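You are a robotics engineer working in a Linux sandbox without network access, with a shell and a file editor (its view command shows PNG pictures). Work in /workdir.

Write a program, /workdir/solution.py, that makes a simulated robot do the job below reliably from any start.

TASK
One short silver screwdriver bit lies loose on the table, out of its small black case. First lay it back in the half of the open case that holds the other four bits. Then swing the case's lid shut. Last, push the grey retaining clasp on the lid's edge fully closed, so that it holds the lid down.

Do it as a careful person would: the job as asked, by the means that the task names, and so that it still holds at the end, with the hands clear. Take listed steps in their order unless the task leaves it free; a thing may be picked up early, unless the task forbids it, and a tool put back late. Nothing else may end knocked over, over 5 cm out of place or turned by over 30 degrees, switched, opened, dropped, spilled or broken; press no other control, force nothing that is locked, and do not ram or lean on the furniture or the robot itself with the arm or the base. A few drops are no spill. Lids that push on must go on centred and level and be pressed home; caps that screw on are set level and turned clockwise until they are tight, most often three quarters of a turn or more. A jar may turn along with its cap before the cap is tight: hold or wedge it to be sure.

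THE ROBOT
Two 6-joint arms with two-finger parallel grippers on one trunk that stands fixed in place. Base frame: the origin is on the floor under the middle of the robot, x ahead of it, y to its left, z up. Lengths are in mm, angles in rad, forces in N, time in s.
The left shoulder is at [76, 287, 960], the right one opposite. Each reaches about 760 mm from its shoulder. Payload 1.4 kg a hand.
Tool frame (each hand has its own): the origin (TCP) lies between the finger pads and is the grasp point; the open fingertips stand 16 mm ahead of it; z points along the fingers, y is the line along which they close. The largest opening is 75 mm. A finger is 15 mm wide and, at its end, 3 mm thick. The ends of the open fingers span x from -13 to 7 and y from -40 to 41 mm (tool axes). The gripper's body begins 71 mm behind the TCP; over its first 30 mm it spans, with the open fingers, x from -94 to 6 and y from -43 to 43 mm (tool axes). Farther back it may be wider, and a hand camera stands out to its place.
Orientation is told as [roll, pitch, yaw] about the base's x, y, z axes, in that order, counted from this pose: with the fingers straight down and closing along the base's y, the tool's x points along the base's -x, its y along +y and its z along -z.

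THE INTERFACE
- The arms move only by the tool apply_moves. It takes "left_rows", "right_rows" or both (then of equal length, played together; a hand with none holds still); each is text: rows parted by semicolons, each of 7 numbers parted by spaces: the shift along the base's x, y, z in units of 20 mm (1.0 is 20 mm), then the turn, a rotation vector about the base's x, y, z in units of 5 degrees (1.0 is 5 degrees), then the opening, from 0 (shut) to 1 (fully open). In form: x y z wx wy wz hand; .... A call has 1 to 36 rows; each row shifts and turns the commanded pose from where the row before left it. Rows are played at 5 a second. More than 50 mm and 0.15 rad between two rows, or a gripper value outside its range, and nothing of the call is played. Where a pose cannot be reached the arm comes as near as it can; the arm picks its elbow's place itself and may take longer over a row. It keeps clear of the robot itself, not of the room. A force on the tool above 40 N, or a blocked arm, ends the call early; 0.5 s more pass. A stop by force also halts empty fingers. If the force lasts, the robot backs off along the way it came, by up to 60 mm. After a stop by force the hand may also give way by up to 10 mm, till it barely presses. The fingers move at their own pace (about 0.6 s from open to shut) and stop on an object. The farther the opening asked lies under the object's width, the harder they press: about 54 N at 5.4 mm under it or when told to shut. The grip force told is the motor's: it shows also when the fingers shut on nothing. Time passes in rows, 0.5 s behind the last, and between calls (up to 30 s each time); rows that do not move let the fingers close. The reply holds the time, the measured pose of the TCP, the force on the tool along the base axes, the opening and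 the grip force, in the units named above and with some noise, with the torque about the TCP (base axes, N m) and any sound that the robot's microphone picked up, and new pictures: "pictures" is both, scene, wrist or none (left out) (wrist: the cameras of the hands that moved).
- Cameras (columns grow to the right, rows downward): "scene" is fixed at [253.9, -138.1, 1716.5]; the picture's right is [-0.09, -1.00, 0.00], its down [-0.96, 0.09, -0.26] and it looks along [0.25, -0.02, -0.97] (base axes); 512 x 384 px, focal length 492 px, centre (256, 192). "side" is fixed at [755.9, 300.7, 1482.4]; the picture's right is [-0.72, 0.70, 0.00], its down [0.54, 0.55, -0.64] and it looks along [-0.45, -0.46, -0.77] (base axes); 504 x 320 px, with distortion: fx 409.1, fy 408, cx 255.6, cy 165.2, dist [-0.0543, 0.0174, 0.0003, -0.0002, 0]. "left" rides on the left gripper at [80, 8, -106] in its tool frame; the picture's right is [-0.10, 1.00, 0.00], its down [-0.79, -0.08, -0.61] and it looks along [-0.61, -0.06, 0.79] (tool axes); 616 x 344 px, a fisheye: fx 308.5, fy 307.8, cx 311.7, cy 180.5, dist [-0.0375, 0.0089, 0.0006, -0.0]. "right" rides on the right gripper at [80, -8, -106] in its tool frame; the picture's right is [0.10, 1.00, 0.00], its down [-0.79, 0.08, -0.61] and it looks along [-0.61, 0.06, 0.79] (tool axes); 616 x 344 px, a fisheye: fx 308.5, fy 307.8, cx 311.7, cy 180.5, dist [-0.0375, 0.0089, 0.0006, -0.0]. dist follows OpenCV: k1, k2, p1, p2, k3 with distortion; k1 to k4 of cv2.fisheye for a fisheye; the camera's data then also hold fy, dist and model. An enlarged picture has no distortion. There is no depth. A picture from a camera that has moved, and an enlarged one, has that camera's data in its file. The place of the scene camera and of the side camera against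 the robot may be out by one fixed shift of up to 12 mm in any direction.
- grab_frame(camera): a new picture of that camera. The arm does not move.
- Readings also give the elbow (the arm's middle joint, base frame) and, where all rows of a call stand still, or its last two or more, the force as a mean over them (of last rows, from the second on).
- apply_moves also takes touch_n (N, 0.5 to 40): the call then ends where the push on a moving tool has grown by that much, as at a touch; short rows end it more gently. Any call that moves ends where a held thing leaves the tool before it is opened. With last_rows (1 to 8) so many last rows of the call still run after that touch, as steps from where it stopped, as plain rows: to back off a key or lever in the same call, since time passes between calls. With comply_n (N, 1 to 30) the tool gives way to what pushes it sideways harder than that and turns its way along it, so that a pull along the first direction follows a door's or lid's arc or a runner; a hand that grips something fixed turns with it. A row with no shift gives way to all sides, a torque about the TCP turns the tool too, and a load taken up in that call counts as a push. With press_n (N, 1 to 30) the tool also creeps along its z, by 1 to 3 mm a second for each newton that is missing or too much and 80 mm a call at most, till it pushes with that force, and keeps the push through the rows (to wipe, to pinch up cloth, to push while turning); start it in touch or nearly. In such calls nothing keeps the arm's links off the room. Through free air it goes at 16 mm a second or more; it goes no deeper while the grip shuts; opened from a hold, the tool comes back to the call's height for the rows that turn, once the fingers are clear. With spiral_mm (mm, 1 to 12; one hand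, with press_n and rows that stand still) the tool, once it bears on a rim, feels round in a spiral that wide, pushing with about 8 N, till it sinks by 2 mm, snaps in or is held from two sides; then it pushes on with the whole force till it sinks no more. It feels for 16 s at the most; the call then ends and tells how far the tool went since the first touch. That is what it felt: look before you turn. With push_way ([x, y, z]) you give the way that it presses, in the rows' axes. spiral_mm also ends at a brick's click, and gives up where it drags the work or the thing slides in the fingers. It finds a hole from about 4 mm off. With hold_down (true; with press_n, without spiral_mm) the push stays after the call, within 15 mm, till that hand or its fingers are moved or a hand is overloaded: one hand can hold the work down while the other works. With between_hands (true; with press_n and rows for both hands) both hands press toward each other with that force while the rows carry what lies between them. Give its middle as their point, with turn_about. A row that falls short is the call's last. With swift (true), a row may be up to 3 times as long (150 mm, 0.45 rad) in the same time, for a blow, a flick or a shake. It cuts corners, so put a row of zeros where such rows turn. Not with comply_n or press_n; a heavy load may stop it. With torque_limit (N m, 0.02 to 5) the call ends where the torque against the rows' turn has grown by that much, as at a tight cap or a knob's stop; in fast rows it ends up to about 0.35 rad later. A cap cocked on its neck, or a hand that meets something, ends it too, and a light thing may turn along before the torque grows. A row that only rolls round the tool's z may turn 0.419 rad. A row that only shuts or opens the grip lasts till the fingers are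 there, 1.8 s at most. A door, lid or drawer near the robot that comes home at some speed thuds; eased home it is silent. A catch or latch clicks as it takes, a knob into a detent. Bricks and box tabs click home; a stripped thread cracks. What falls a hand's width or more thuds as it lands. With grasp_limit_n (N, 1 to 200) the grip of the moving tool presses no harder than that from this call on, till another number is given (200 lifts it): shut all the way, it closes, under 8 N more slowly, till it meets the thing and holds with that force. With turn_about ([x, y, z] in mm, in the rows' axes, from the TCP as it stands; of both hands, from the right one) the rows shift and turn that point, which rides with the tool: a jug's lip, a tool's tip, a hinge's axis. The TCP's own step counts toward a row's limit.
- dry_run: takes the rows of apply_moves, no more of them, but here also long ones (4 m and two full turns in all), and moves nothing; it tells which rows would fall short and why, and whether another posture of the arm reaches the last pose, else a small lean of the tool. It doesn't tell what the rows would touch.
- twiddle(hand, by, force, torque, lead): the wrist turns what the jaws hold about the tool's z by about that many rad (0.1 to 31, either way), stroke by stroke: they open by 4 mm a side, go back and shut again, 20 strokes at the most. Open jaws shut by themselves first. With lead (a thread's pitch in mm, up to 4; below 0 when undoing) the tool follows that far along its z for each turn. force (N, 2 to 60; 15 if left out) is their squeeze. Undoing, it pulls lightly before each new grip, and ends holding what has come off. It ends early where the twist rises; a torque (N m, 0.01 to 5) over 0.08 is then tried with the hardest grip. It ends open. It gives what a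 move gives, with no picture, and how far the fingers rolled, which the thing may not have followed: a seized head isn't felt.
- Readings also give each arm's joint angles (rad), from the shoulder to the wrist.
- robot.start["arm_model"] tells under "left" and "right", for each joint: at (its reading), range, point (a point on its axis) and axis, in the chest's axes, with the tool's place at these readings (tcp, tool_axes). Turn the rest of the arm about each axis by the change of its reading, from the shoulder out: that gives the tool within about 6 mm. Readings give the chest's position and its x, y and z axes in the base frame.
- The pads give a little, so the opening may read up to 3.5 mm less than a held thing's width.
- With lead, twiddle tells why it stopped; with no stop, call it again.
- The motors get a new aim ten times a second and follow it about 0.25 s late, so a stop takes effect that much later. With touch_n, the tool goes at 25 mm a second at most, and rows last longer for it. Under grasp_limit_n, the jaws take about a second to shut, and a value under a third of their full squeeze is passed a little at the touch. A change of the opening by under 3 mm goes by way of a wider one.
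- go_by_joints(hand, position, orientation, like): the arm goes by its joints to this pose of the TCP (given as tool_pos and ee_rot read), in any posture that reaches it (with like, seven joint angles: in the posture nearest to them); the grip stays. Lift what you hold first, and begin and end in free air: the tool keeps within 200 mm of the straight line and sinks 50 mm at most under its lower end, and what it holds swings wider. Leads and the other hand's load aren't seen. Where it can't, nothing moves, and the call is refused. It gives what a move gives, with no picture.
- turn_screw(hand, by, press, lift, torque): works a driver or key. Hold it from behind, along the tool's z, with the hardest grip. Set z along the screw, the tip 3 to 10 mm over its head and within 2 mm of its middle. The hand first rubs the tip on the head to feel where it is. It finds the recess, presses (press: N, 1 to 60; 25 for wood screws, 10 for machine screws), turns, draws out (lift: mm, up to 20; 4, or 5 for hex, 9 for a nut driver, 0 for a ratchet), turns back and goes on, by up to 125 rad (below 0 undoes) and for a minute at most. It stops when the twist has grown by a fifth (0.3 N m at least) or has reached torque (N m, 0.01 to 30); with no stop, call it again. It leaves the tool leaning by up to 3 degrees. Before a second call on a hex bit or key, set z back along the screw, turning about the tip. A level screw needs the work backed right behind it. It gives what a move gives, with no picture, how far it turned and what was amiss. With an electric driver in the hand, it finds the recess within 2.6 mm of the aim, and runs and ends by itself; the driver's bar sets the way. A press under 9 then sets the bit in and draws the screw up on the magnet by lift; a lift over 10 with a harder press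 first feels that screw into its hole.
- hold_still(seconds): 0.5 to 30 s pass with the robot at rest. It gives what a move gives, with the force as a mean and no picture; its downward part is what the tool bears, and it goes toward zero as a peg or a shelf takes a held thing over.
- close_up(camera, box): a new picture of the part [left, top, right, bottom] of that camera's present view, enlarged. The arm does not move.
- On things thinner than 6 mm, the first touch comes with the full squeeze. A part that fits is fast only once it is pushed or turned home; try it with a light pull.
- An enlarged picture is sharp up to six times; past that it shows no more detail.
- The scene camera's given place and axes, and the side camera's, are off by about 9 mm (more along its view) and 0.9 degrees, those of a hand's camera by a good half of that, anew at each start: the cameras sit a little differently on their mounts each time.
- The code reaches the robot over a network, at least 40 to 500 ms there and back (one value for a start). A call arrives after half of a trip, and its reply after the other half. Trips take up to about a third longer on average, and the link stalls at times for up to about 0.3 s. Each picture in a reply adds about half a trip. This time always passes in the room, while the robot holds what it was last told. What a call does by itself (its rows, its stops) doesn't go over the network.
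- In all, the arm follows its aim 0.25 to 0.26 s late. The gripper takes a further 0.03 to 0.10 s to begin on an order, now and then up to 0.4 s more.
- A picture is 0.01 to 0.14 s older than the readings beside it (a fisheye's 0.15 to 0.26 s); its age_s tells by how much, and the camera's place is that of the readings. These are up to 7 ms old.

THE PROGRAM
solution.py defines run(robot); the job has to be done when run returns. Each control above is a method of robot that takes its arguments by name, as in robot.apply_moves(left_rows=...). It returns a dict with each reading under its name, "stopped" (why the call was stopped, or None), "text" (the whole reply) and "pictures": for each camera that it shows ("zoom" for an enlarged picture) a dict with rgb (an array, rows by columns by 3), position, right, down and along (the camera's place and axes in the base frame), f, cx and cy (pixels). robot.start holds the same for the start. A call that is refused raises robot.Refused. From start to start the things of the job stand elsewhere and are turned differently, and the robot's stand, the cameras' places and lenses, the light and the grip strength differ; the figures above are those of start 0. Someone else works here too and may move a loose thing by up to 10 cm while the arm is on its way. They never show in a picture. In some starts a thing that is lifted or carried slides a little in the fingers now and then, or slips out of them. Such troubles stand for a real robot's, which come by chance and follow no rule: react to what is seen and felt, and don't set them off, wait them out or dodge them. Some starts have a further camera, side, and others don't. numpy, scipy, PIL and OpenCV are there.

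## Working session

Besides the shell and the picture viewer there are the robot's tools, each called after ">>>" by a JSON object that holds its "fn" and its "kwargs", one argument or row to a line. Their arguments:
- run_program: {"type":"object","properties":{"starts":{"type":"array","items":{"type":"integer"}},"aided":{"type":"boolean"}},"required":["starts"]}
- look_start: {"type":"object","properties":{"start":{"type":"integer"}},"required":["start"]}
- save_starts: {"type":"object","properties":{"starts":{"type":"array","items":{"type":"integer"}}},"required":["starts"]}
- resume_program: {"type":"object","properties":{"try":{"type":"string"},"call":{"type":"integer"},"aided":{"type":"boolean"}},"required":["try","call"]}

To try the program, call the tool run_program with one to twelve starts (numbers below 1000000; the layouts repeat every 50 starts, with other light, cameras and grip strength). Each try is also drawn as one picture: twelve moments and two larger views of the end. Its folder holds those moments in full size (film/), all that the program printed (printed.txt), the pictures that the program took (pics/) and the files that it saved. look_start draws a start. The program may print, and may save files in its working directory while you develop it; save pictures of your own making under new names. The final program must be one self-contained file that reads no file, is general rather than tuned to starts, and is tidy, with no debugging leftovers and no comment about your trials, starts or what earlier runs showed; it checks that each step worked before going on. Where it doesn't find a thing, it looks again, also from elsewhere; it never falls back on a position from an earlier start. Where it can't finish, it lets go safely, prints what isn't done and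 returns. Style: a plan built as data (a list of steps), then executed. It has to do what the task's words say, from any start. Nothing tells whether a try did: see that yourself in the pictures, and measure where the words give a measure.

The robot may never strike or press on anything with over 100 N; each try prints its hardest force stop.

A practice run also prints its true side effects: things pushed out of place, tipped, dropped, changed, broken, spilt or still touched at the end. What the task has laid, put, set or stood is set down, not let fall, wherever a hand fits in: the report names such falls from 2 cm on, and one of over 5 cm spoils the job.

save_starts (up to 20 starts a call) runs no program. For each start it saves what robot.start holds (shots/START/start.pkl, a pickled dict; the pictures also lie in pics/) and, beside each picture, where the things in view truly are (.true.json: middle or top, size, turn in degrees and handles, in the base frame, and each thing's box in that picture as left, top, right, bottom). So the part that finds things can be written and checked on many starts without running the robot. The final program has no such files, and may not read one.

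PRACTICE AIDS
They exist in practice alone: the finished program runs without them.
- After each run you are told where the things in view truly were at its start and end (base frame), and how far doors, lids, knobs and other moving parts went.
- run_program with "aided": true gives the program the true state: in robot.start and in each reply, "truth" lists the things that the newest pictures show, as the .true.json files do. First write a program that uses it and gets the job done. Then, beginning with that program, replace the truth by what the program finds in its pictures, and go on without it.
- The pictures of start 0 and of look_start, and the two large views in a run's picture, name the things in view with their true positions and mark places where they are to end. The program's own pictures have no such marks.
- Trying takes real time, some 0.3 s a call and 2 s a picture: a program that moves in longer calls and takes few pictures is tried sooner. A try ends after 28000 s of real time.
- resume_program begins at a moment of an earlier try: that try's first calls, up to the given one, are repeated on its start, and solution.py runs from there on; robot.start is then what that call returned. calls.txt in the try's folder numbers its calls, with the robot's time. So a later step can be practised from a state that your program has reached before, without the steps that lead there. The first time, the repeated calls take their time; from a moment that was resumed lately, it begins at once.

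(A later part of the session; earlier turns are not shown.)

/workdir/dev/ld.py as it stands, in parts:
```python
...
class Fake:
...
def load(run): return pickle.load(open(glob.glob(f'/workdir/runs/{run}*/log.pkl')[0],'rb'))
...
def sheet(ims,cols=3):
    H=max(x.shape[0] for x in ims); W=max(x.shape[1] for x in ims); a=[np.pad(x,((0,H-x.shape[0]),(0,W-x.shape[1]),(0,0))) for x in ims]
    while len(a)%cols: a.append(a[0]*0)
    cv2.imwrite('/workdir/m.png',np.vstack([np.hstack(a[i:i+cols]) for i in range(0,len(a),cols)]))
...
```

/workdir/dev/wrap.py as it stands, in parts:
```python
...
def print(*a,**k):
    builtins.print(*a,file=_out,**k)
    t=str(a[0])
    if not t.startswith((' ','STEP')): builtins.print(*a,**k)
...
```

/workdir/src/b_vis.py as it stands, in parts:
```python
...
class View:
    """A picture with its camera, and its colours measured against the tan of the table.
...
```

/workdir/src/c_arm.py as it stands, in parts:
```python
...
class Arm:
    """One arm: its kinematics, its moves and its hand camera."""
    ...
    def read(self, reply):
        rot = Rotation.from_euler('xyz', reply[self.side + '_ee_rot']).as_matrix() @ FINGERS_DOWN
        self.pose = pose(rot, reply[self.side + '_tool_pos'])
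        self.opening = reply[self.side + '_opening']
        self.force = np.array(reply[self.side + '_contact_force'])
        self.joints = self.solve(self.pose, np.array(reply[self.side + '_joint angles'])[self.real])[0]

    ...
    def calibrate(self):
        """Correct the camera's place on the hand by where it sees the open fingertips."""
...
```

```bash
cd /workdir; cat dev/t21.py; echo ------; cat dev/t18.py; echo -----; cat dev/t22.py; echo ----; cat dev/t27.py; echo ----; cat dev/t28.py; echo; echo ---; cat dev/t14.py; nproc
```

```text
exec(open('dev/ld.py').read())
# show calibration pictures
def calib_pics(run):
    log=load(run); arms={s:Arm(Fake(log[0][2]),s) for s in ('left','right')}
    for n,(name,a,r) in enumerate(log):
        if name=='apply_moves':
            for s in arms: arms[s].read(r)
        if name=='grab_frame': break
        if name=='close_up': yield n,arms[a['camera']],r
ims=[]
if __name__=='__main__':
  for run in sys.argv[1:]:
    for n,arm,r in calib_pics(run):
        arm.robot.close_up=lambda **k:r
        m0=arm.mount.copy(); v=View(r['pictures']['zoom'],m0)
        ap=np.array([[6.0, side * (arm.opening / 2 + 1.3), 11.6] for side in (-1, 1)])
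        seen=[finger_apex(v, v.pixels(apex), v.pixels(apex + [-8, 9 * np.sign(apex[1]), -32])) for apex in ap]
        ok=arm.calibrate()
        im=(255*(v.rgb[:,:,::-1]/255)**.65).astype('uint8').copy()
        for p,s in zip(ap,seen):
            cv2.circle(im,tuple(v.pixels(p).astype(int)),3,(255,0,0),-1); cv2.circle(im,tuple(v.pixels(p+[-8,9*np.sign(p[1]),-32]).astype(int)),3,(255,255,0),-1)
            if s is not None: cv2.circle(im,tuple(s.astype(int)),3,(0,0,255),-1)
        cv2.putText(im,f'{run} {n} {arm.side} {ok} {arm.mount[:3,3]-m0[:3,3]}',(4,20),0,.6,(255,0,0),2)
        print(run,n,arm.side,ok,m0[:3,3],arm.mount[:3,3],arm.opening)
        ims.append(cv2.resize(im,None,fx=.6,fy=.6))
  sheet(ims,4)
------
exec(open('/workdir/dev/t11.py').read().split("if __name__")[0])
import time
for n in (0,1,8,16,19,32,49,10,15,38):
    st=pickle.load(open(f'shots/{n}/start.pkl','rb')); T=things(n); b=T['narrow slotted bit']; c=np.array(T['bit case_top']['top'])-[0,0,3]
    J=Job(Fake(st)); J.case=Fit(pose(at=c),0,0); J.filled=[0,1,1,1,1]; J.bit=pose(spin(Z,b['yaw']),b['centre'])
    for a in J.arms.values(): a.case=J.case
    t=time.time(); print(n,c,b['centre'],end=' '); J.choose_grasp(); 
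    L,R=J.sides(); J.slant(R,90,50,[apply(lid_frame(140),(20,114,17))]); J.slant(L,-90,50,[apply(lid_frame(a),(-26,111,9)) for a in range(0,121,15)],40); J.slant(L,-90,45,[(5,10,35),(5,30,70)]); print('%.1f'%(time.time()-t))
-----
exec(open('dev/ld.py').read())
ims=[]
for d in sorted(glob.glob('runs/01[68]_*')):
    run=d.split('/')[1]; k=0
    if run.endswith(('111','113')): continue
    for n,name,a,r,arms,log in replay(run):
        if name=='close_up' and n>2 and n+1<len(log):
            first=[log[n+i][0] for i in (-1,0,1)]==['grab_frame','close_up','close_up'] and a['camera']=='left'
            second=[log[n+i][0] for i in (-2,-1,0)]==['grab_frame','close_up','close_up'] and a['camera']=='right' and log[n-1][1]['camera']=='left'
            if not(first or second): continue
            A=arms[a['camera']]; O=arms['left' if second else 'right']; v=hview(A,r)
            v.hide(hand_solids(O.opening), A.case.frame @ inverse(O.case.frame) @ O.pose, 6)
            k+=first
            if k>2: break
            nom=85 if k%2 else 125
            f=max((fit_case(v,Fit(A.case.frame,l,A.case.clasp),free_lid=True,free_clasp=True) for l in ((nom,) if k%2 else (112,124,136))),key=lambda f:f.score)
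            low=apply(A.pose,TIP+[0,20*np.sign(-A.pose[2,1]),0])
            s='%s %s true %.0f fit %.0f (%.2f %d) clasp %.0f/%.0f'%(run[4:],a['camera'],tval(r,'bit case lid'),f.lid,f.score,f.count,tval(r,'bit case clasp'),f.clasp)
            if first: s+=' finger in lid frame %s  old %s yaw %.1f'%(apply(inverse(f.frame@lid_frame(f.lid)),low), apply(inverse(A.case.frame),low)-apply(inverse(f.frame),low),heading(A.case.frame[:3,0]))
            print(s)
            if run[-3:] in('109','115','102'): ims.append(overlay(v,f,.8,run[4:]))
sheet(ims,4)
----
exec(open('dev/ld.py').read())
import re
def rate2(mean):
    def grey(*box): return 0.7*mean('pale',*box,0.5).clip(0,1)+0.5*(1-mean('warm',*box,0.5)).clip(0,1)
    parts=np.array([grey(x, x + 10, -1.5, 1.5) for x in range(-25, 25, 10)])
    bar=parts.mean(0)
    sides = np.maximum(grey(-25, 25, 3, 5.5), grey(-25, 25, -5.5, -3))
    ends = grey(19, 25, -1.5, 1.5) - grey(25, 31, -1.5, 1.5) + grey(-25, -19, -1.5, 1.5) - grey(-31, -25, -1.5, 1.5)
    return 0.6 * (bar - sides) + 0.2 * ends
for d in sorted(glob.glob('runs/01[68]_*')):
    run=d.split('/')[1]
    L=[l for l in open(d+'/dbg.txt') if 'hand sees bit' in l]; k=0; out=run
    F={x[0] for x in pickle.load(open(d+'/fits.pkl','rb'))}
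    for n,name,a,r,arms,log in replay(run):
        A=arms['right']
        if name=='close_up' and a['camera']=='right' and n not in F and abs(A.opening-24)<2 and k<len(L):
            v=hview(A,r); p=np.array(re.search(r'\[(.*)\]',L[k]).group(1).split(),float); yaw=float(L[k].split()[-1]); k+=1
            P=apply(A.pose,p)
            if np.hypot(*p[:2])>30: P=np.r_[A.tip[:2],P[2]]; out+=' NEG?'
            pl=pose(spin(Z,yaw),P)
            s1,f1=search(v,pl,14,.5,np.arange(-12,13,1.5),rate_bar); s2,f2=search(v,pl,14,.5,np.arange(-12,13,1.5),rate2)
            out+=' | %.2f %.2f %s'%(s1,s2,apply(inverse(f1),f2[:3,3])[:2])
    print(out)
----
exec(open('dev/ld.py').read())
for d in sorted(glob.glob('runs/'+sys.argv[1])):
    run=d.split('/')[1]; tops=[]
    for n,cam,v,g,o,f in fits(run):
        if cam=='scene' and g.lid==0 and f.score>.8: tops.append(top_view(v,f.frame))
    print(run,emptiest_slot(tops[0]),end=' ')
    for t in tops[1:4]:
        import io,contextlib; b=io.StringIO()
        with contextlib.redirect_stdout(b): new_shaft(tops[0],t)
        print(b.getvalue().strip()[10:].replace('array',''),end=' | ')
    print()

---
exec(open('/workdir/dev/t11.py').read().split("if __name__")[0])
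import time
ims=[]
for n in range(int(sys.argv[1]),int(sys.argv[2])):
    st=pickle.load(open(f'shots/{n}/start.pkl','rb')); T=things(n); b=T['narrow slotted bit']; c=np.array(T['bit case_top']['top']); s=''
    for cam in ('scene','side'):
        v=View(st['pictures'][cam]); t0=time.time()
        sc,f=search(v,pose(at=(450,-80,803)),380,1.5,range(0,360,10),rate_bit); t1=time.time()
        s+=' | bit %.2f d %3.0f yaw %4.0f'%(sc,np.linalg.norm(f[:2,3]-b['centre'][:2]),(heading(f[:3,0])-b['yaw']+180)%360-180)
        v.hide([prism(-45,45,-45,45,0,1)],pose(at=b['centre']),0)
        sc,f=search(v,pose(at=(450,-80,803)),380,1.5,range(0,360,10),rate_bit)
        s+=' false %.2f at %s'%(sc,(f[:2,3]-c[:2]).round())
    print(n,s,'%.1f'%(t1-t0),flush=True)
2
```

```bash
cd /workdir; cat runs/018_start114/dbg.txt; cat runs/018_start114/calls.txt | tail -5; ls runs/018_start114
```

```text
STEP find the case
  case scene [0.67]
  fit 1.00 256 lid 0 clasp -5 [512.3  50.9 798.6] yaw -1
  slots 0.36 0.95 0.87 0.93 0.90 | 0.41
  case scene [0.67, 0.31]
  fit 1.00 256 lid 0 clasp -5 [512.3  50.9 798.5] yaw -1
  slots 0.36 0.95 0.87 0.93 0.90 | 0.41
STEP lay the bit in the case
  bit scene 0.48 [ 363.8 -110.7  803.2] -149.99999999999997
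  plan right 10 0 -15 90
  right sees 0.95 165 lid 0 clasp -5 tip [-18.3   3.   54.6] tilt [0.1 1.4 1.5]
  right sees 0.95 135 lid 0 clasp -5 tip [-30.   -5.9  44.1] tilt [0.3 1.1 1.7]
  right sees 0.93 140 lid 0 clasp -5 tip [-30.6  -3.4  53.2] tilt [0.1 1.3 1.6]
  hand finds bit 0.95
  hand sees bit 0.60 [21.3  1.7 65.8] -146.5
  plan right 20 0 -5 90
  hand sees bit 0.56 [10.2  1.6 33.4] -145.0
    touch [ 353.5 -111.2  808.8] [ 1.3 -1.3  2. ]
    touch [ 350.9 -113.3  800.7] [ 0.  -0.5  7.5]
    touch [ 351.3 -113.5  800.4] [-4.1 -2.  13.6]
  hand sees bit 0.56 [-6.2 -1.1 15.1] -146.5
  at bit 5.630349220784382 -0.9179980235156222 1.4297172904331752
    touch [ 358.7 -108.8  800.7] [ 0.4 -0.2  4.7]
    touch [ 359.  -109.   800.3] [ 0.4  0.1 11.4]
  hand sees bit 0.44 [ 2.6 -1.3 12.1] -146.5
  at bit -3.7361530870622346 -1.3410327057425775 0.07486667566598228
  gripped 5.9 [ 361.5 -106.6  800.5]
  hold 5.9
  hold 5.9
  right sees 0.99 138 lid 0 clasp -5 tip [-31.4   0.4  32.3] tilt [0.1 0.7 1.5]
  right sees 0.99 138 lid 0 clasp -5 tip [-32.7   4.1  23.3] tilt [0.1 0.7 1.5]
  right sees 1.00 137 lid 0 clasp -5 tip [-30.9   6.   23.1] tilt [0.1 0.7 1.3]
  right sees 0.99 134 lid 0 clasp -5 tip [-30.    4.2  21.9] tilt [0.1 0.8 1.2]
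  right sees 1.00 130 lid 0 clasp -5 tip [-31.2   3.   11. ] tilt [0.3 0.6 1.3]
  right sees 0.99 131 lid 0 clasp -5 tip [-29.3   4.1  13.5] tilt [0.2 0.6 1.1]
  hold 5.9
  case scene [0.68, 0.31]
  fit 1.00 256 lid 0 clasp -5 [512.3  50.8 798.6] yaw -1
  slots 0.96 0.95 0.88 0.92 0.91 | 0.41
STEP swing the lid shut
  slant right -5
  right sees 0.71 158 lid 0 clasp -5 tip [ 19.9 -40.5  77.5] tilt [0.9 0.8 1.6]
  right sees 0.66 142 lid 0 clasp -5 tip [ 21.6 -22.7  70.7] tilt [ 1.2 -0.   1.4]
  right sees 0.69 145 lid 0 clasp -5 tip [ 16.7 -24.7  67.9] tilt [1.1 0.7 1.4]
  right sees 0.72 152 lid 0 clasp -5 tip [ 20.2 -23.   68.3] tilt [1.2 0.8 1.2]
  right sees 0.67 142 lid 0 clasp -5 tip [ 21.1 -27.8  68.4] tilt [ 1.4 -0.5  1.2]
  slant left 0
  left sees 0.84 169 lid 0 clasp -5 tip [-22.6 131.8  63.8] tilt [-0.4 -0.8  0.7]
  left sees 0.75 159 lid 0 clasp -5 tip [-23.1 122.3  21.4] tilt [ 0.1 -1.   0.7]
  left sees 0.79 167 lid 0 clasp -5 tip [-26.6 121.4  25.7] tilt [ 0.1 -1.2  0.8]
  TRUE 90 lid 84.5 clasp 2.6 case [501.0, 48.0, 803.0] -90.0 0
  TRUE tipped lid 139.0 clasp 0.7 case [501.0, 48.0, 803.0] -90.0 0
! 127 None ['heard: thud']
  TRUE lowered lid 180.0 clasp 0.0 case [500.0, 50.0, 803.0] -90.0 0
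  case scene [0.39, 0.62]
  fit 0.93 56 lid 180 clasp -15 [512.   49.9 796.9] yaw -0
STEP push the clasp closed
  slant left 0
  left sees 0.88 150 lid 180 clasp -1 tip [ 6.6 31.3 68.2] tilt [-1.2 -1.   0.4]
    touch [505.1  57.  839.5] [-2.7 -0.2  2.2]
    touch [506.4  56.3 839. ] [ 5.6 -0.8  3.4]
  slant right -5
  right sees 0.79 102 lid 180 clasp -15 tip [  7.6 -82.5  58.6] tilt [1.4 0.5 1.8]
  right sees 0.97 114 lid 180 clasp -9 tip [ 25.5 -43.1  28.8] tilt [0.3 0.4 1.8]
  right sees 0.93 121 lid 180 clasp -9 tip [ 18.2 -47.9  29.5] tilt [1.  0.7 2.1]
  right sees 0.97 107 lid 180 clasp -9 tip [ 24.9 -47.3  26.6] tilt [0.3 0.4 1.5]
  right sees 0.97 112 lid 180 clasp -10 tip [ 20.3 -50.3  29.1] tilt [0.8 0.4 1.8]
  TRUE no click yet [ 24.4 -37.4   9.8] lid 180.0 clasp 55.1 case [500.0, 51.0, 803.0] -89.0 0
  TRUE no click yet [ 24.  -35.7   9.5] lid 180.0 clasp 68.9 case [500.0, 51.0, 803.0] -89.0 0
   ! 164 None ['heard: click']
  case scene [0.38, 0.68]
  fit 0.00 0 lid 180 clasp 0 [515.4  52.  778. ] yaw -0
  fit 0.15 42 lid 0 clasp 0 [469.8  44.1 729.3] yaw -90
  case side [0.42, 0.42]
  fit 0.93 93 lid 180 clasp 89 [493.1  56.9 796.1] yaw 1
Done: the bit is in the case, the lid is shut and the clasp is closed.
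170 193.6 s grab_frame
171 194.1 s close_up
172 194.6 s close_up
173 195.0 s grab_frame
174 195.6 s close_up
calls.txt
dbg.txt
film
film.png
fits.pkl
log.pkl
pics
printed.txt
solution.py
```

```bash
cd /workdir; cat > dev/t21.py <<'EOF'
exec(open('dev/ld.py').read())
# show calibration pictures
def calib_pics(run):
    log=load(run); arms={s:Arm(Fake(log[0][2]),s) for s in ('left','right')}
    for n,(name,a,r) in enumerate(log):
        if name=='apply_moves':
            for s in arms: arms[s].read(r)
        if name=='grab_frame': break
        if name=='close_up': yield n,arms[a['camera']],r
ims=[]
_fa=finger_apex; got=[]
def finger_apex(v,g,b):
    s=_fa(v,g,b); got.append((g,s)); return s
if __name__=='__main__':
  for run in sys.argv[1:]:
    for n,arm,r in calib_pics(run):
        arm.robot.close_up=lambda **k:r
        m0=arm.mount.copy(); v=View(r['pictures']['zoom'],m0); got.clear()
        ok=arm.calibrate()
        im=(255*(v.rgb[:,:,::-1]/255)**.65).astype('uint8').copy()
        for p,s in got:
            cv2.circle(im,tuple(p.astype(int)),3,(255,0,0),-1)
            if s is not None: cv2.circle(im,tuple(s.astype(int)),3,(0,0,255),-1)
        cv2.putText(im,f'{run} {n} {arm.side} {ok} {arm.mount[:3,3]-m0[:3,3]}',(4,20),0,.6,(255,0,0),2)
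        print(run,n,arm.side,ok,m0[:3,3],arm.mount[:3,3],arm.opening)
        ims.append(cv2.resize(im,None,fx=.5,fy=.5)); arm.mount=m0
  sheet(ims,6)
EOF
python3 dev/t21.py $(ls runs | grep -E '^01[68]_' )
```

```text
016_start1 2 left True [  79.1    7.6 -106.8] [  78.8    9.2 -111.9] 55.2
016_start1 4 right True [  80.1   -7.6 -106.1] [ 71.   -2.9 -98.9] 55.2
016_start19 2 left True [  79.9    8.  -107. ] [  85.6    5.3 -109.9] 54.7
016_start19 4 right True [  79.1   -7.6 -106.1] [ 71.1  -8.7 -98.3] 55.2
016_start32 2 left True [  79.3    7.2 -106.8] [  82.8   10.2 -110. ] 54.8
016_start32 4 right True [  79.8   -7.  -106.1] [  81.1   -7.  -108.1] 54.7
016_start49 2 left True [  79.4    8.3 -106.5] [  71.3    9.4 -106. ] 55.2
016_start49 4 right True [  79.6   -8.6 -106. ] [  78.4   -8.3 -110. ] 54.7
016_start8 2 left True [  79.8    8.2 -106.7] [  82.2    6.2 -106.7] 55.0
016_start8 4 right True [  78.9   -7.6 -105.9] [  72.7   -8.9 -107. ] 54.9
018_start102 2 left True [  79.6    8.1 -106.7] [  70.9   -0.4 -105. ] 55.3
018_start102 4 right True [  78.5   -7.9 -106.3] [  76.1   -9.4 -104.3] 54.8
018_start103 2 left True [  79.5    7.4 -106.7] [  69.4   10.  -104.3] 54.9
018_start103 4 right True [  79.8   -7.2 -106.3] [  87.2   -6.7 -115.2] 54.9
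018_start105 2 left True [  79.7    8.3 -106.7] [  81.1    6.  -106.9] 54.9
018_start105 4 right True [  79.2   -8.  -106.1] [  87.3  -11.1 -109.7] 55.1
018_start105 6 right True [  79.2   -8.  -106.1] [  87.3  -11.1 -109.7] 55.1
018_start105 8 right True [  79.2   -8.  -106.1] [  87.3  -11.1 -109.7] 55.1
018_start105 10 right True [  79.2   -8.  -106.1] [  87.3  -11.1 -109.7] 55.1
018_start109 2 left True [  79.4    7.6 -106.9] [  78.6    7.7 -113.9] 55.1
018_start109 4 right True [  80.    -7.9 -106. ] [  70.5   -6.9 -101.5] 55.3
018_start110 2 left True [  80.     7.9 -107.1] [ 75.8   3.6 -98.4] 54.8
018_start110 4 right True [  79.2   -7.4 -105.7] [  75.1   -6.2 -107.4] 54.9
018_start111 2 left True [  79.     7.7 -106.9] [  81.8   13.2 -108.2] 54.9
018_start111 4 left True [  79.     7.7 -106.9] [  81.7   13.2 -108.2] 54.9
018_start111 6 left True [  79.     7.7 -106.9] [  81.7   13.2 -108.2] 54.9
018_start111 8 left False [  79.     7.7 -106.9] [  79.     7.7 -106.9] 54.9
018_start112 2 left True [  79.7    7.9 -106.9] [  84.2    7.2 -114.8] 54.9
018_start112 4 right True [  79.1   -7.3 -105.8] [  83.6  -10.1 -115.7] 54.8
018_start113 2 left True [  79.4    7.3 -107.2] [  75.6    9.  -112. ] 55.0
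018_start113 4 right True [  79.7   -7.4 -106.2] [  84.1   -7.7 -109.5] 55.1
018_start114 2 left True [  79.3    7.8 -106.7] [  80.5   10.  -106.5] 55.1
018_start114 4 right True [  79.6   -8.6 -105.7] [  76.    -5.8 -102. ] 54.8
018_start115 2 left True [  79.7    7.8 -106.8] [  78.     4.1 -103.7] 54.9
018_start115 4 right False [  79.1   -7.3 -105.9] [  79.1   -7.3 -105.9] 54.8
018_start115 6 right True [  79.1   -7.3 -105.9] [  77.2   -2.9 -107.2] 54.8
```

View /workdir/m.png

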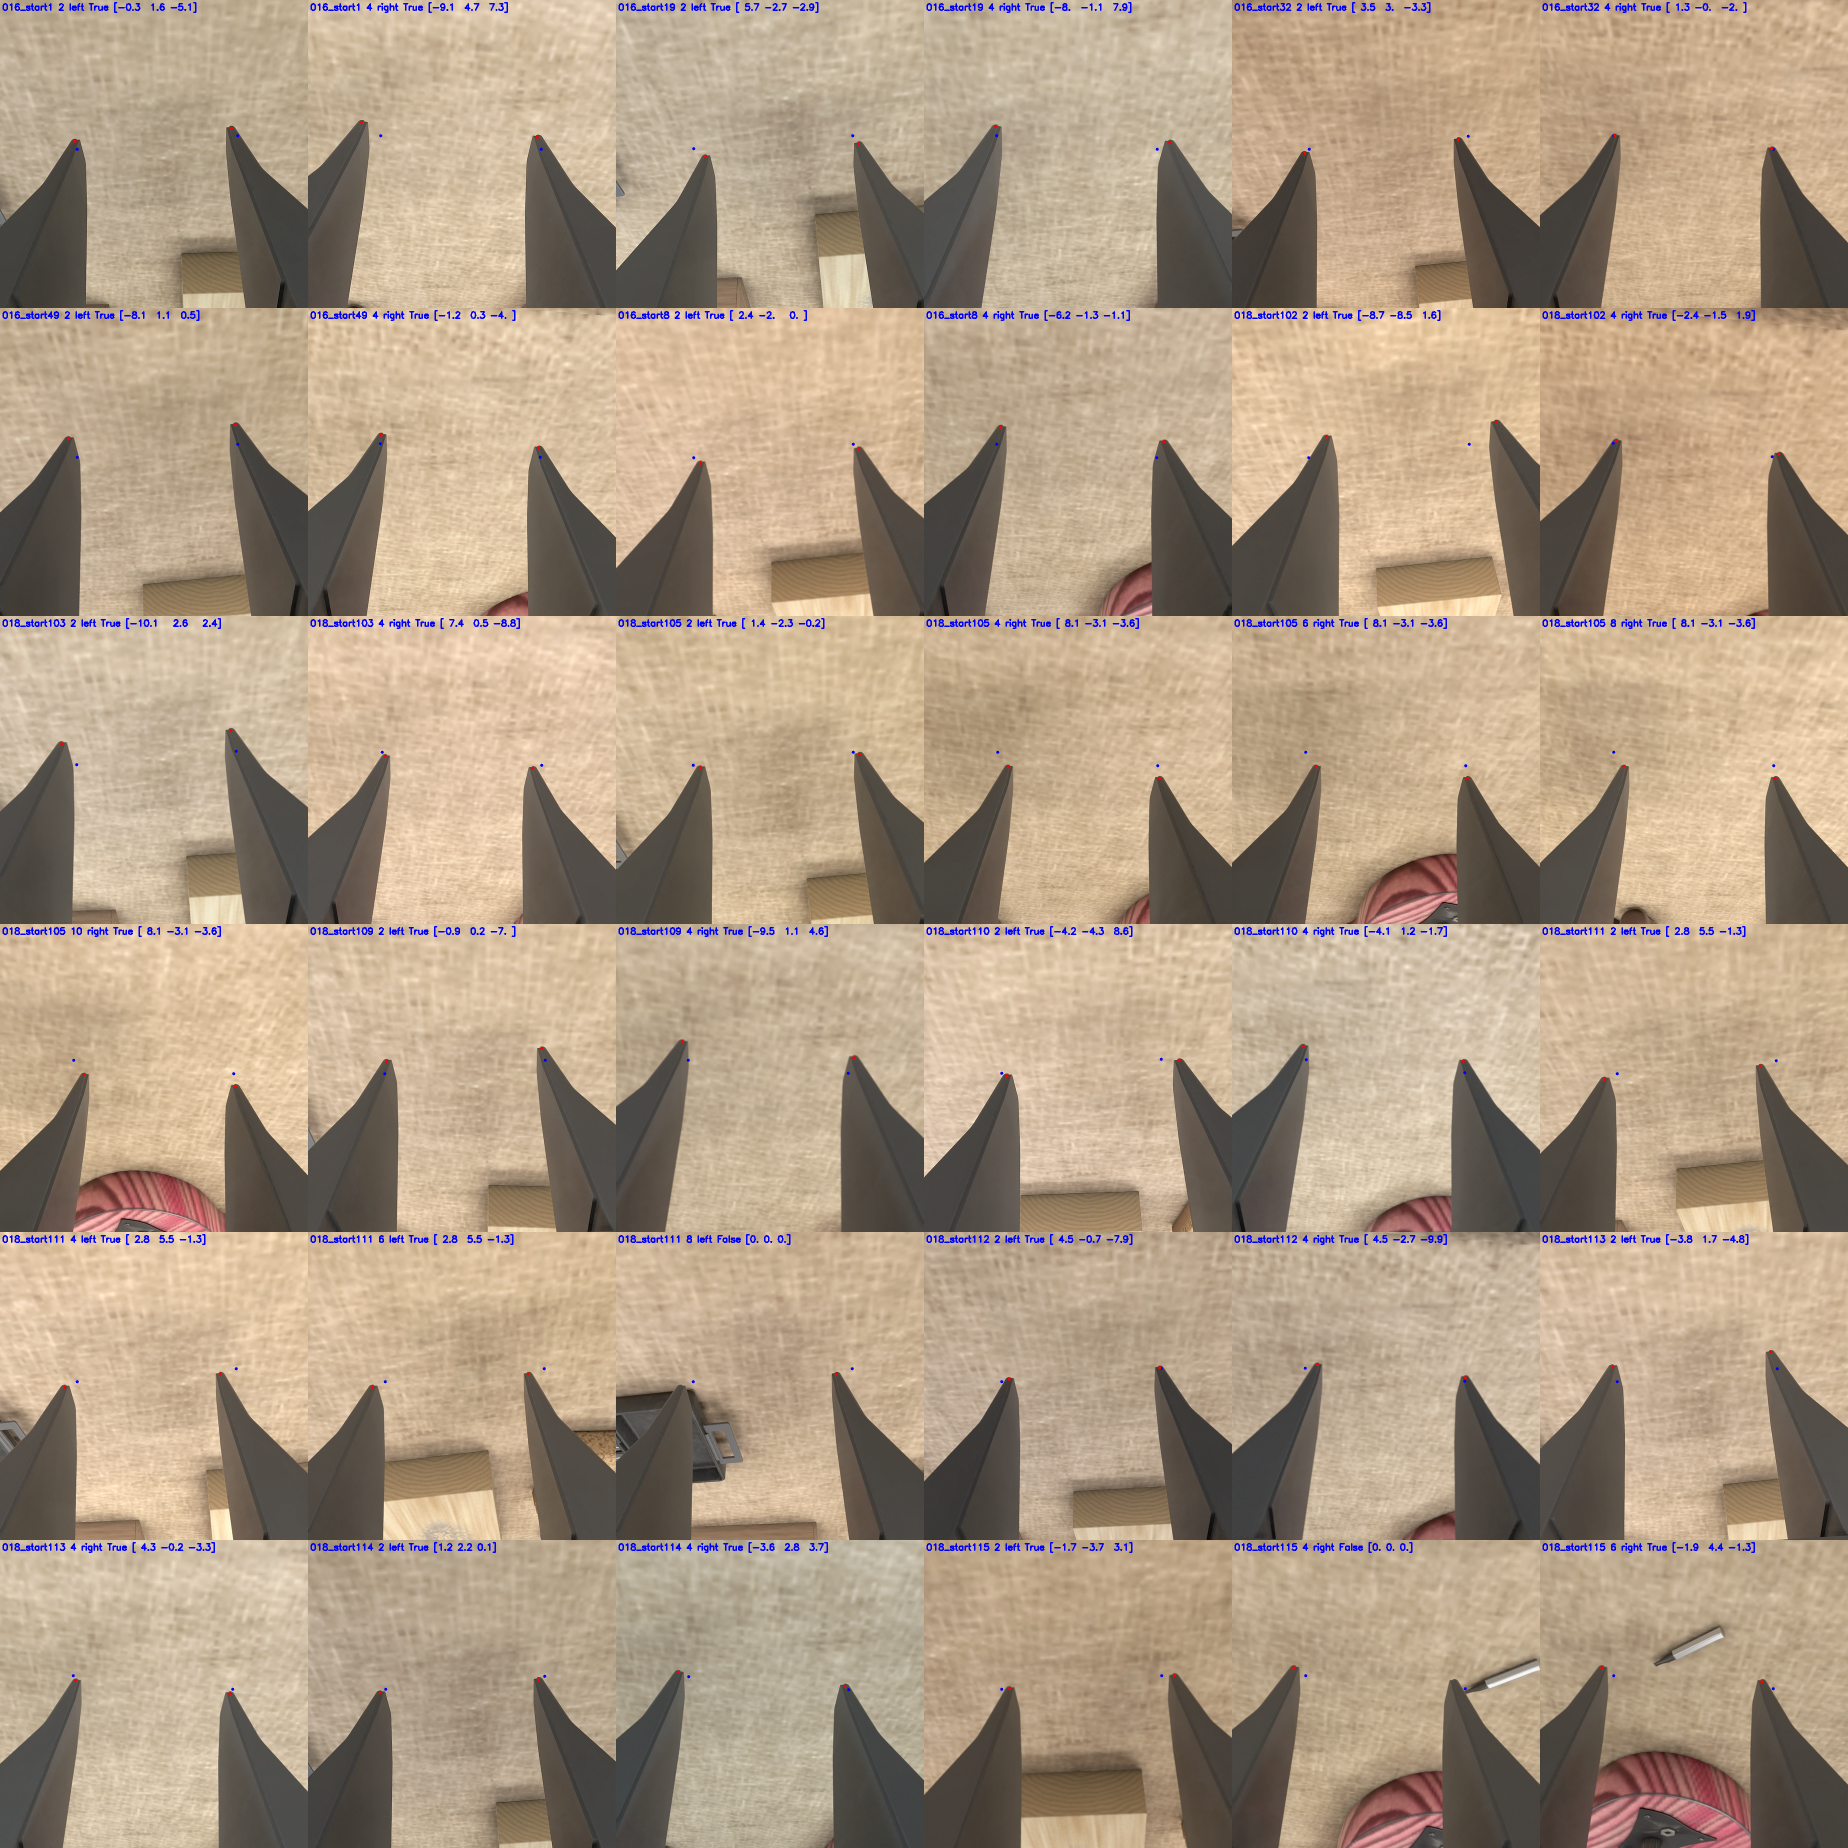

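```bash
cd /workdir; cat dev/t26.py; echo; cat dev/t24.py; cat dev/e20.py; grep -h "plan\|slant" runs/018*/dbg.txt | sort | uniq -c
```

```text
exec(open('dev/t25.py').read().split("pickle.dump")[0])
last=None
for run,n,v,held in data:
    line=held@pose(at=(0,0,3))
    m,c=held_shaft(v,line)
    near=v.redraw(v.warm,line,m+np.arange(21,30),[-.5,0,.5]).mean()
    if run!=last: print('\n',run,end=' ')
    last=run; print('| %.1f (%.2f) near %.2f'%(m,c,near),end=' ')

exec(open('dev/ld.py').read())
ims=[]
for d in sorted(glob.glob('runs/'+sys.argv[1]+'*')):
    log=pickle.load(open(d+'/log.pkl','rb')); got=[]
    for n,(name,a,r) in enumerate(log):
        if name=='close_up' and a['camera'] in('right','left'):
            last=[x for x in log[:n] if a['camera']+'_opening' in x[2]][-1][2]; b=a['box']
            if 2<last[a['camera']+'_opening']<9 and b[2]-b[0]<200:
                im=r['pictures']['zoom']['rgb']; im=(255*(im[90:560,180:400,::-1]/255)**.65).astype('uint8').copy()
                cv2.putText(im,f'{d[14:]} {n} {last[a["camera"]+"_opening"]}',(4,16),0,.6,(255,0,0),2)
                got.append(cv2.resize(im,None,fx=.7,fy=.7))
    if got: ims+=[got[0],got[-1]]
sheet(ims,10)
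CALLS=[{'left_rows': '-0.11747 0.90810 0.45582 -0.02604 -0.04979 0.00571 0.53333;-0.04459 0.68613 0.12969 0.00558 0.01637 -0.00214 0.53333;-0.04431 0.68587 0.12994 0.00556 0.01633 -0.00212 0.53333;-0.04402 0.68562 0.13020 0.00555 0.01629 -0.00209 0.53333;-0.04373 0.68539 0.13046 0.00553 0.01624 -0.00207 0.53333'}, {'right_rows': '-0.05240 -0.02460 -0.62470 -0.06220 0.32155 0.03436 0.00000;-0.00601 -0.30601 -0.40086 -0.01760 0.05857 -0.07531 0.00000;-0.00319 -0.12585 -0.16546 -0.00048 0.00049 -0.00120 0.00000;-0.00414 -0.11653 -0.17107 0.00081 0.00048 -0.00038 0.00000;-0.00441 -0.10770 -0.17740 0.00005 0.00012 -0.00047 0.00000;-0.00509 -0.09801 -0.18243 0.00067 0.00019 -0.00014 0.00000;-0.00544 -0.08846 -0.18753 0.00026 0.00005 -0.00022 0.00000;-0.00598 -0.07838 -0.19174 0.00053 0.00010 -0.00007 0.00000;-0.00636 -0.06831 -0.19568 0.00029 0.00004 -0.00011 0.00000;-0.00681 -0.05791 -0.19892 0.00039 0.00006 -0.00004 0.00000;-0.00719 -0.04743 -0.20170 0.00032 0.00005 -0.00003 0.00000'}, {'right_rows': '-0.12180 0.02633 -0.25152 0.10588 0.08014 0.05399 0.00000;-0.00135 -0.00719 -0.03519 0.00006 0.00001 -0.00001 0.00000;0.01944 -0.00245 -0.01396 0.00431 -0.01856 -0.00002 0.00000;-0.00131 -0.00719 -0.03521 0.00005 0.00001 -0.00001 0.00000;0.00912 -0.00481 -0.02461 0.00218 -0.00928 -0.00001 0.00000;-0.00127 -0.00682 -0.03478 0.00016 0.00229 -0.00193 0.00000;0.01676 -0.03041 -0.02993 0.00103 -0.00465 -0.01207 0.00000;-0.00128 -0.00718 -0.03522 0.00005 0.00001 -0.00001 0.00000;0.00134 -0.00659 -0.03258 0.00058 -0.00232 -0.00001 0.00000;-0.00128 -0.00718 -0.03522 0.00005 0.00001 -0.00001 0.00000;0.00005 -0.00670 -0.03368 0.00037 -0.00001 -0.00097 0.00000;-0.00127 -0.00718 -0.03522 0.00005 0.00001 -0.00001 0.00000;-0.00061 -0.00703 -0.03456 0.00018 -0.00058 -0.00001 0.00000;-0.00127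 -0.00718 -0.03523 0.00005 0.00001 -0.00001 0.00000;-0.00094 -0.00710 -0.03489 0.00011 -0.00029 -0.00001 0.00000;-0.00126 -0.00709 -0.03511 0.00008 0.00058 -0.00049 0.00000;-0.00110 -0.00714 -0.03506 0.00008 -0.00014 -0.00001 0.00000;-0.00127 -0.00718 -0.03522 0.00005 0.00001 -0.00001 0.00000;-0.00118 -0.00716 -0.03514 0.00007 -0.00007 -0.00001 0.00000;-0.00045 -0.00833 -0.03691 -0.00275 -0.00062 -0.00092 0.00000;-0.00126 -0.00713 -0.03517 0.00006 0.00029 -0.00025 0.00000;-0.00122 -0.00717 -0.03518 0.00006 -0.00003 -0.00001 0.00000;-0.00127 -0.00717 -0.03522 0.00005 0.00001 -0.00001 0.00000;-0.00126 -0.00717 -0.03522 0.00005 0.00001 -0.00001 0.00000;-0.00124 -0.00717 -0.03520 0.00005 -0.00001 -0.00001 0.00000;-0.00126 -0.00715 -0.03520 0.00006 0.00015 -0.00013 0.00000;-0.00126 -0.00717 -0.03522 0.00005 0.00001 -0.00001 0.00000;-0.00125 -0.00717 -0.03521 0.00005 -0.00000 -0.00001 0.00000;-0.00126 -0.00717 -0.03522 0.00005 0.00001 -0.00001 0.00000;-0.00126 -0.00717 -0.03522 0.00005 0.00001 -0.00001 0.00000;-0.00125 -0.00716 -0.03520 0.00005 0.00007 -0.00007 0.00000;-0.00126 -0.00717 -0.03522 0.00005 0.00001 -0.00001 0.00000'}]

def experiment(robot):
    tr(robot,'start')
    for c in CALLS[:2]:
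        for k,v in c.items():
            rows=v.split(';')
            for i in range(0,len(rows),2):
                robot.apply_moves(**{k:';'.join(rows[i:i+2])})
                tr(robot,k+' %d'%i)
      3   plan right 0 0 -15 90
      2   plan right 0 0 -25 90
      1   plan right 0 0 -5 90
      2   plan right 0 0 0 90
      1   plan right 10 0 -10 90
      3   plan right 10 0 -15 90
      1   plan right 10 0 -5 90
      1   plan right 20 0 -30 90
      7   plan right 20 0 -5 90
      1   plan right 30 0 -15 90
      2   plan right 30 0 -20 90
      1   plan right 30 0 -5 90
      1   plan right 30 0 0 90
     18   slant left 0
      1   slant left 10
      1   slant left 15
      1   slant left 20
      2   slant left 5
      2   slant right -10
      5   slant right -15
      8   slant right -5
      8   slant right 0
```

```bash
cd /workdir; cat dev/t25.py; cat dev/t11.py | head -30
```

```text
exec(open('dev/ld.py').read())
data=[]
for d in sorted(glob.glob('runs/01[68]_*')):
    run=d.split('/')[1]; axis=None
    for n,name,a,r,arms,log in replay(run):
        A=arms['right']
        if name=='apply_moves' and 'right_rows' in a:
            if 2<A.opening<9 and axis is None:
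                h=unit(A.pose[:3,0]*[1,1,0]); axis=A.pose[:3,:3].T@h; up=unit(np.cross(axis,[0,1,0])); up*=-np.sign(up[2])
            if A.opening>9: axis=None
        if name=='close_up' and a['camera']=='right' and axis is not None and a['box'][2]-a['box'][0]<200:
            v=View(r['pictures']['zoom'],A.mount)
            pitch=np.degrees(np.arcsin(abs(axis[2])))
            held=pose(np.c_[axis,np.cross(up,axis),up],TIP+up*(3.2-5*np.sin(np.radians(pitch))))
            data.append((run,n,v,held))
pickle.dump([(a,b,v.rgb,v.place,v.focal,v.centre,v.pale,v.light,v.warm,h) for a,b,v,h in data],open('/tmp/held.pkl','wb'))
ims=[]
for run,n,v,held in data:
    s=np.arange(-45,45.1,.25); t=np.arange(-6,6.1,.25)
    P=np.dstack([*np.meshgrid(s,t),np.full((len(t),len(s)),3.0)])
    px=v.pixels(apply(held,P)); im=np.dstack([v.sample(v.rgb[...,c],px) for c in (2,1,0)])
    sil=v.sample(v.pale.clip(0,1)*v.light,px)
    im=np.vstack([255*(im/255)**.65,np.repeat((sil*220).clip(0,255)[...,None],3,2)]).astype('uint8').copy()
    cv2.putText(im,run[9:]+' '+str(n),(2,12),0,.4,(255,0,0),1); ims.append(np.pad(im,((0,3),(0,3),(0,0))))
sheet(ims,3)
exec(open('/workdir/dev/ld.py').read())
import json
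def things(n):
    T={}
    for cam in ('scene','side','left','right'):
        for t in json.load(open(f'shots/{n}/pics/000_{cam}.true.json'))['things']: T[t['name']+('_top' if 'top' in t else '')]=t
    return T
if __name__=='__main__':
  for n in range(50):
    T=things(n); c=np.array(T['bit case_top']['top']) if 'bit case_top' in T else None; b=T.get('narrow slotted bit')
    if b is None or c is None: print(n,'missing',c); continue
    p=np.array(b['centre'])-c; d=spin(Z,b['yaw'])@X
    pts=p[:2]+np.linspace(-25,25,11)[:,None]*d[:2]
    gap=np.hypot(np.maximum(abs(pts[:,0])-52.5,0),np.maximum(np.maximum(-35-pts[:,1],pts[:,1]-102),0)).min()
    print(n,c[:2],b['centre'][:2],'rel',p[:2],b['yaw'],'gap %.0f'%gap)
  st=pickle.load(open('shots/4/start.pkl','rb')); R=Arm(Fake(st),'right')
  for yaw in (90,-90):
   for pitch in (0,10,20):
    s=''
    for x in (450,500,550):
      for y in (-50,0,50):
        best='-'
        for roll in range(0,45,5):
            rot=spin(-Y,roll)@spin(X,pitch)@facing(yaw)
            if R.reaches(*[tip_at([x-30+dx,y+dy,800+z],rot) for dx,dy,z in ((8,8,10),(0,0,45))]): best=str(roll); break
        s+='%3s'%best
      s+=' |'
    print(yaw,pitch,s)
```

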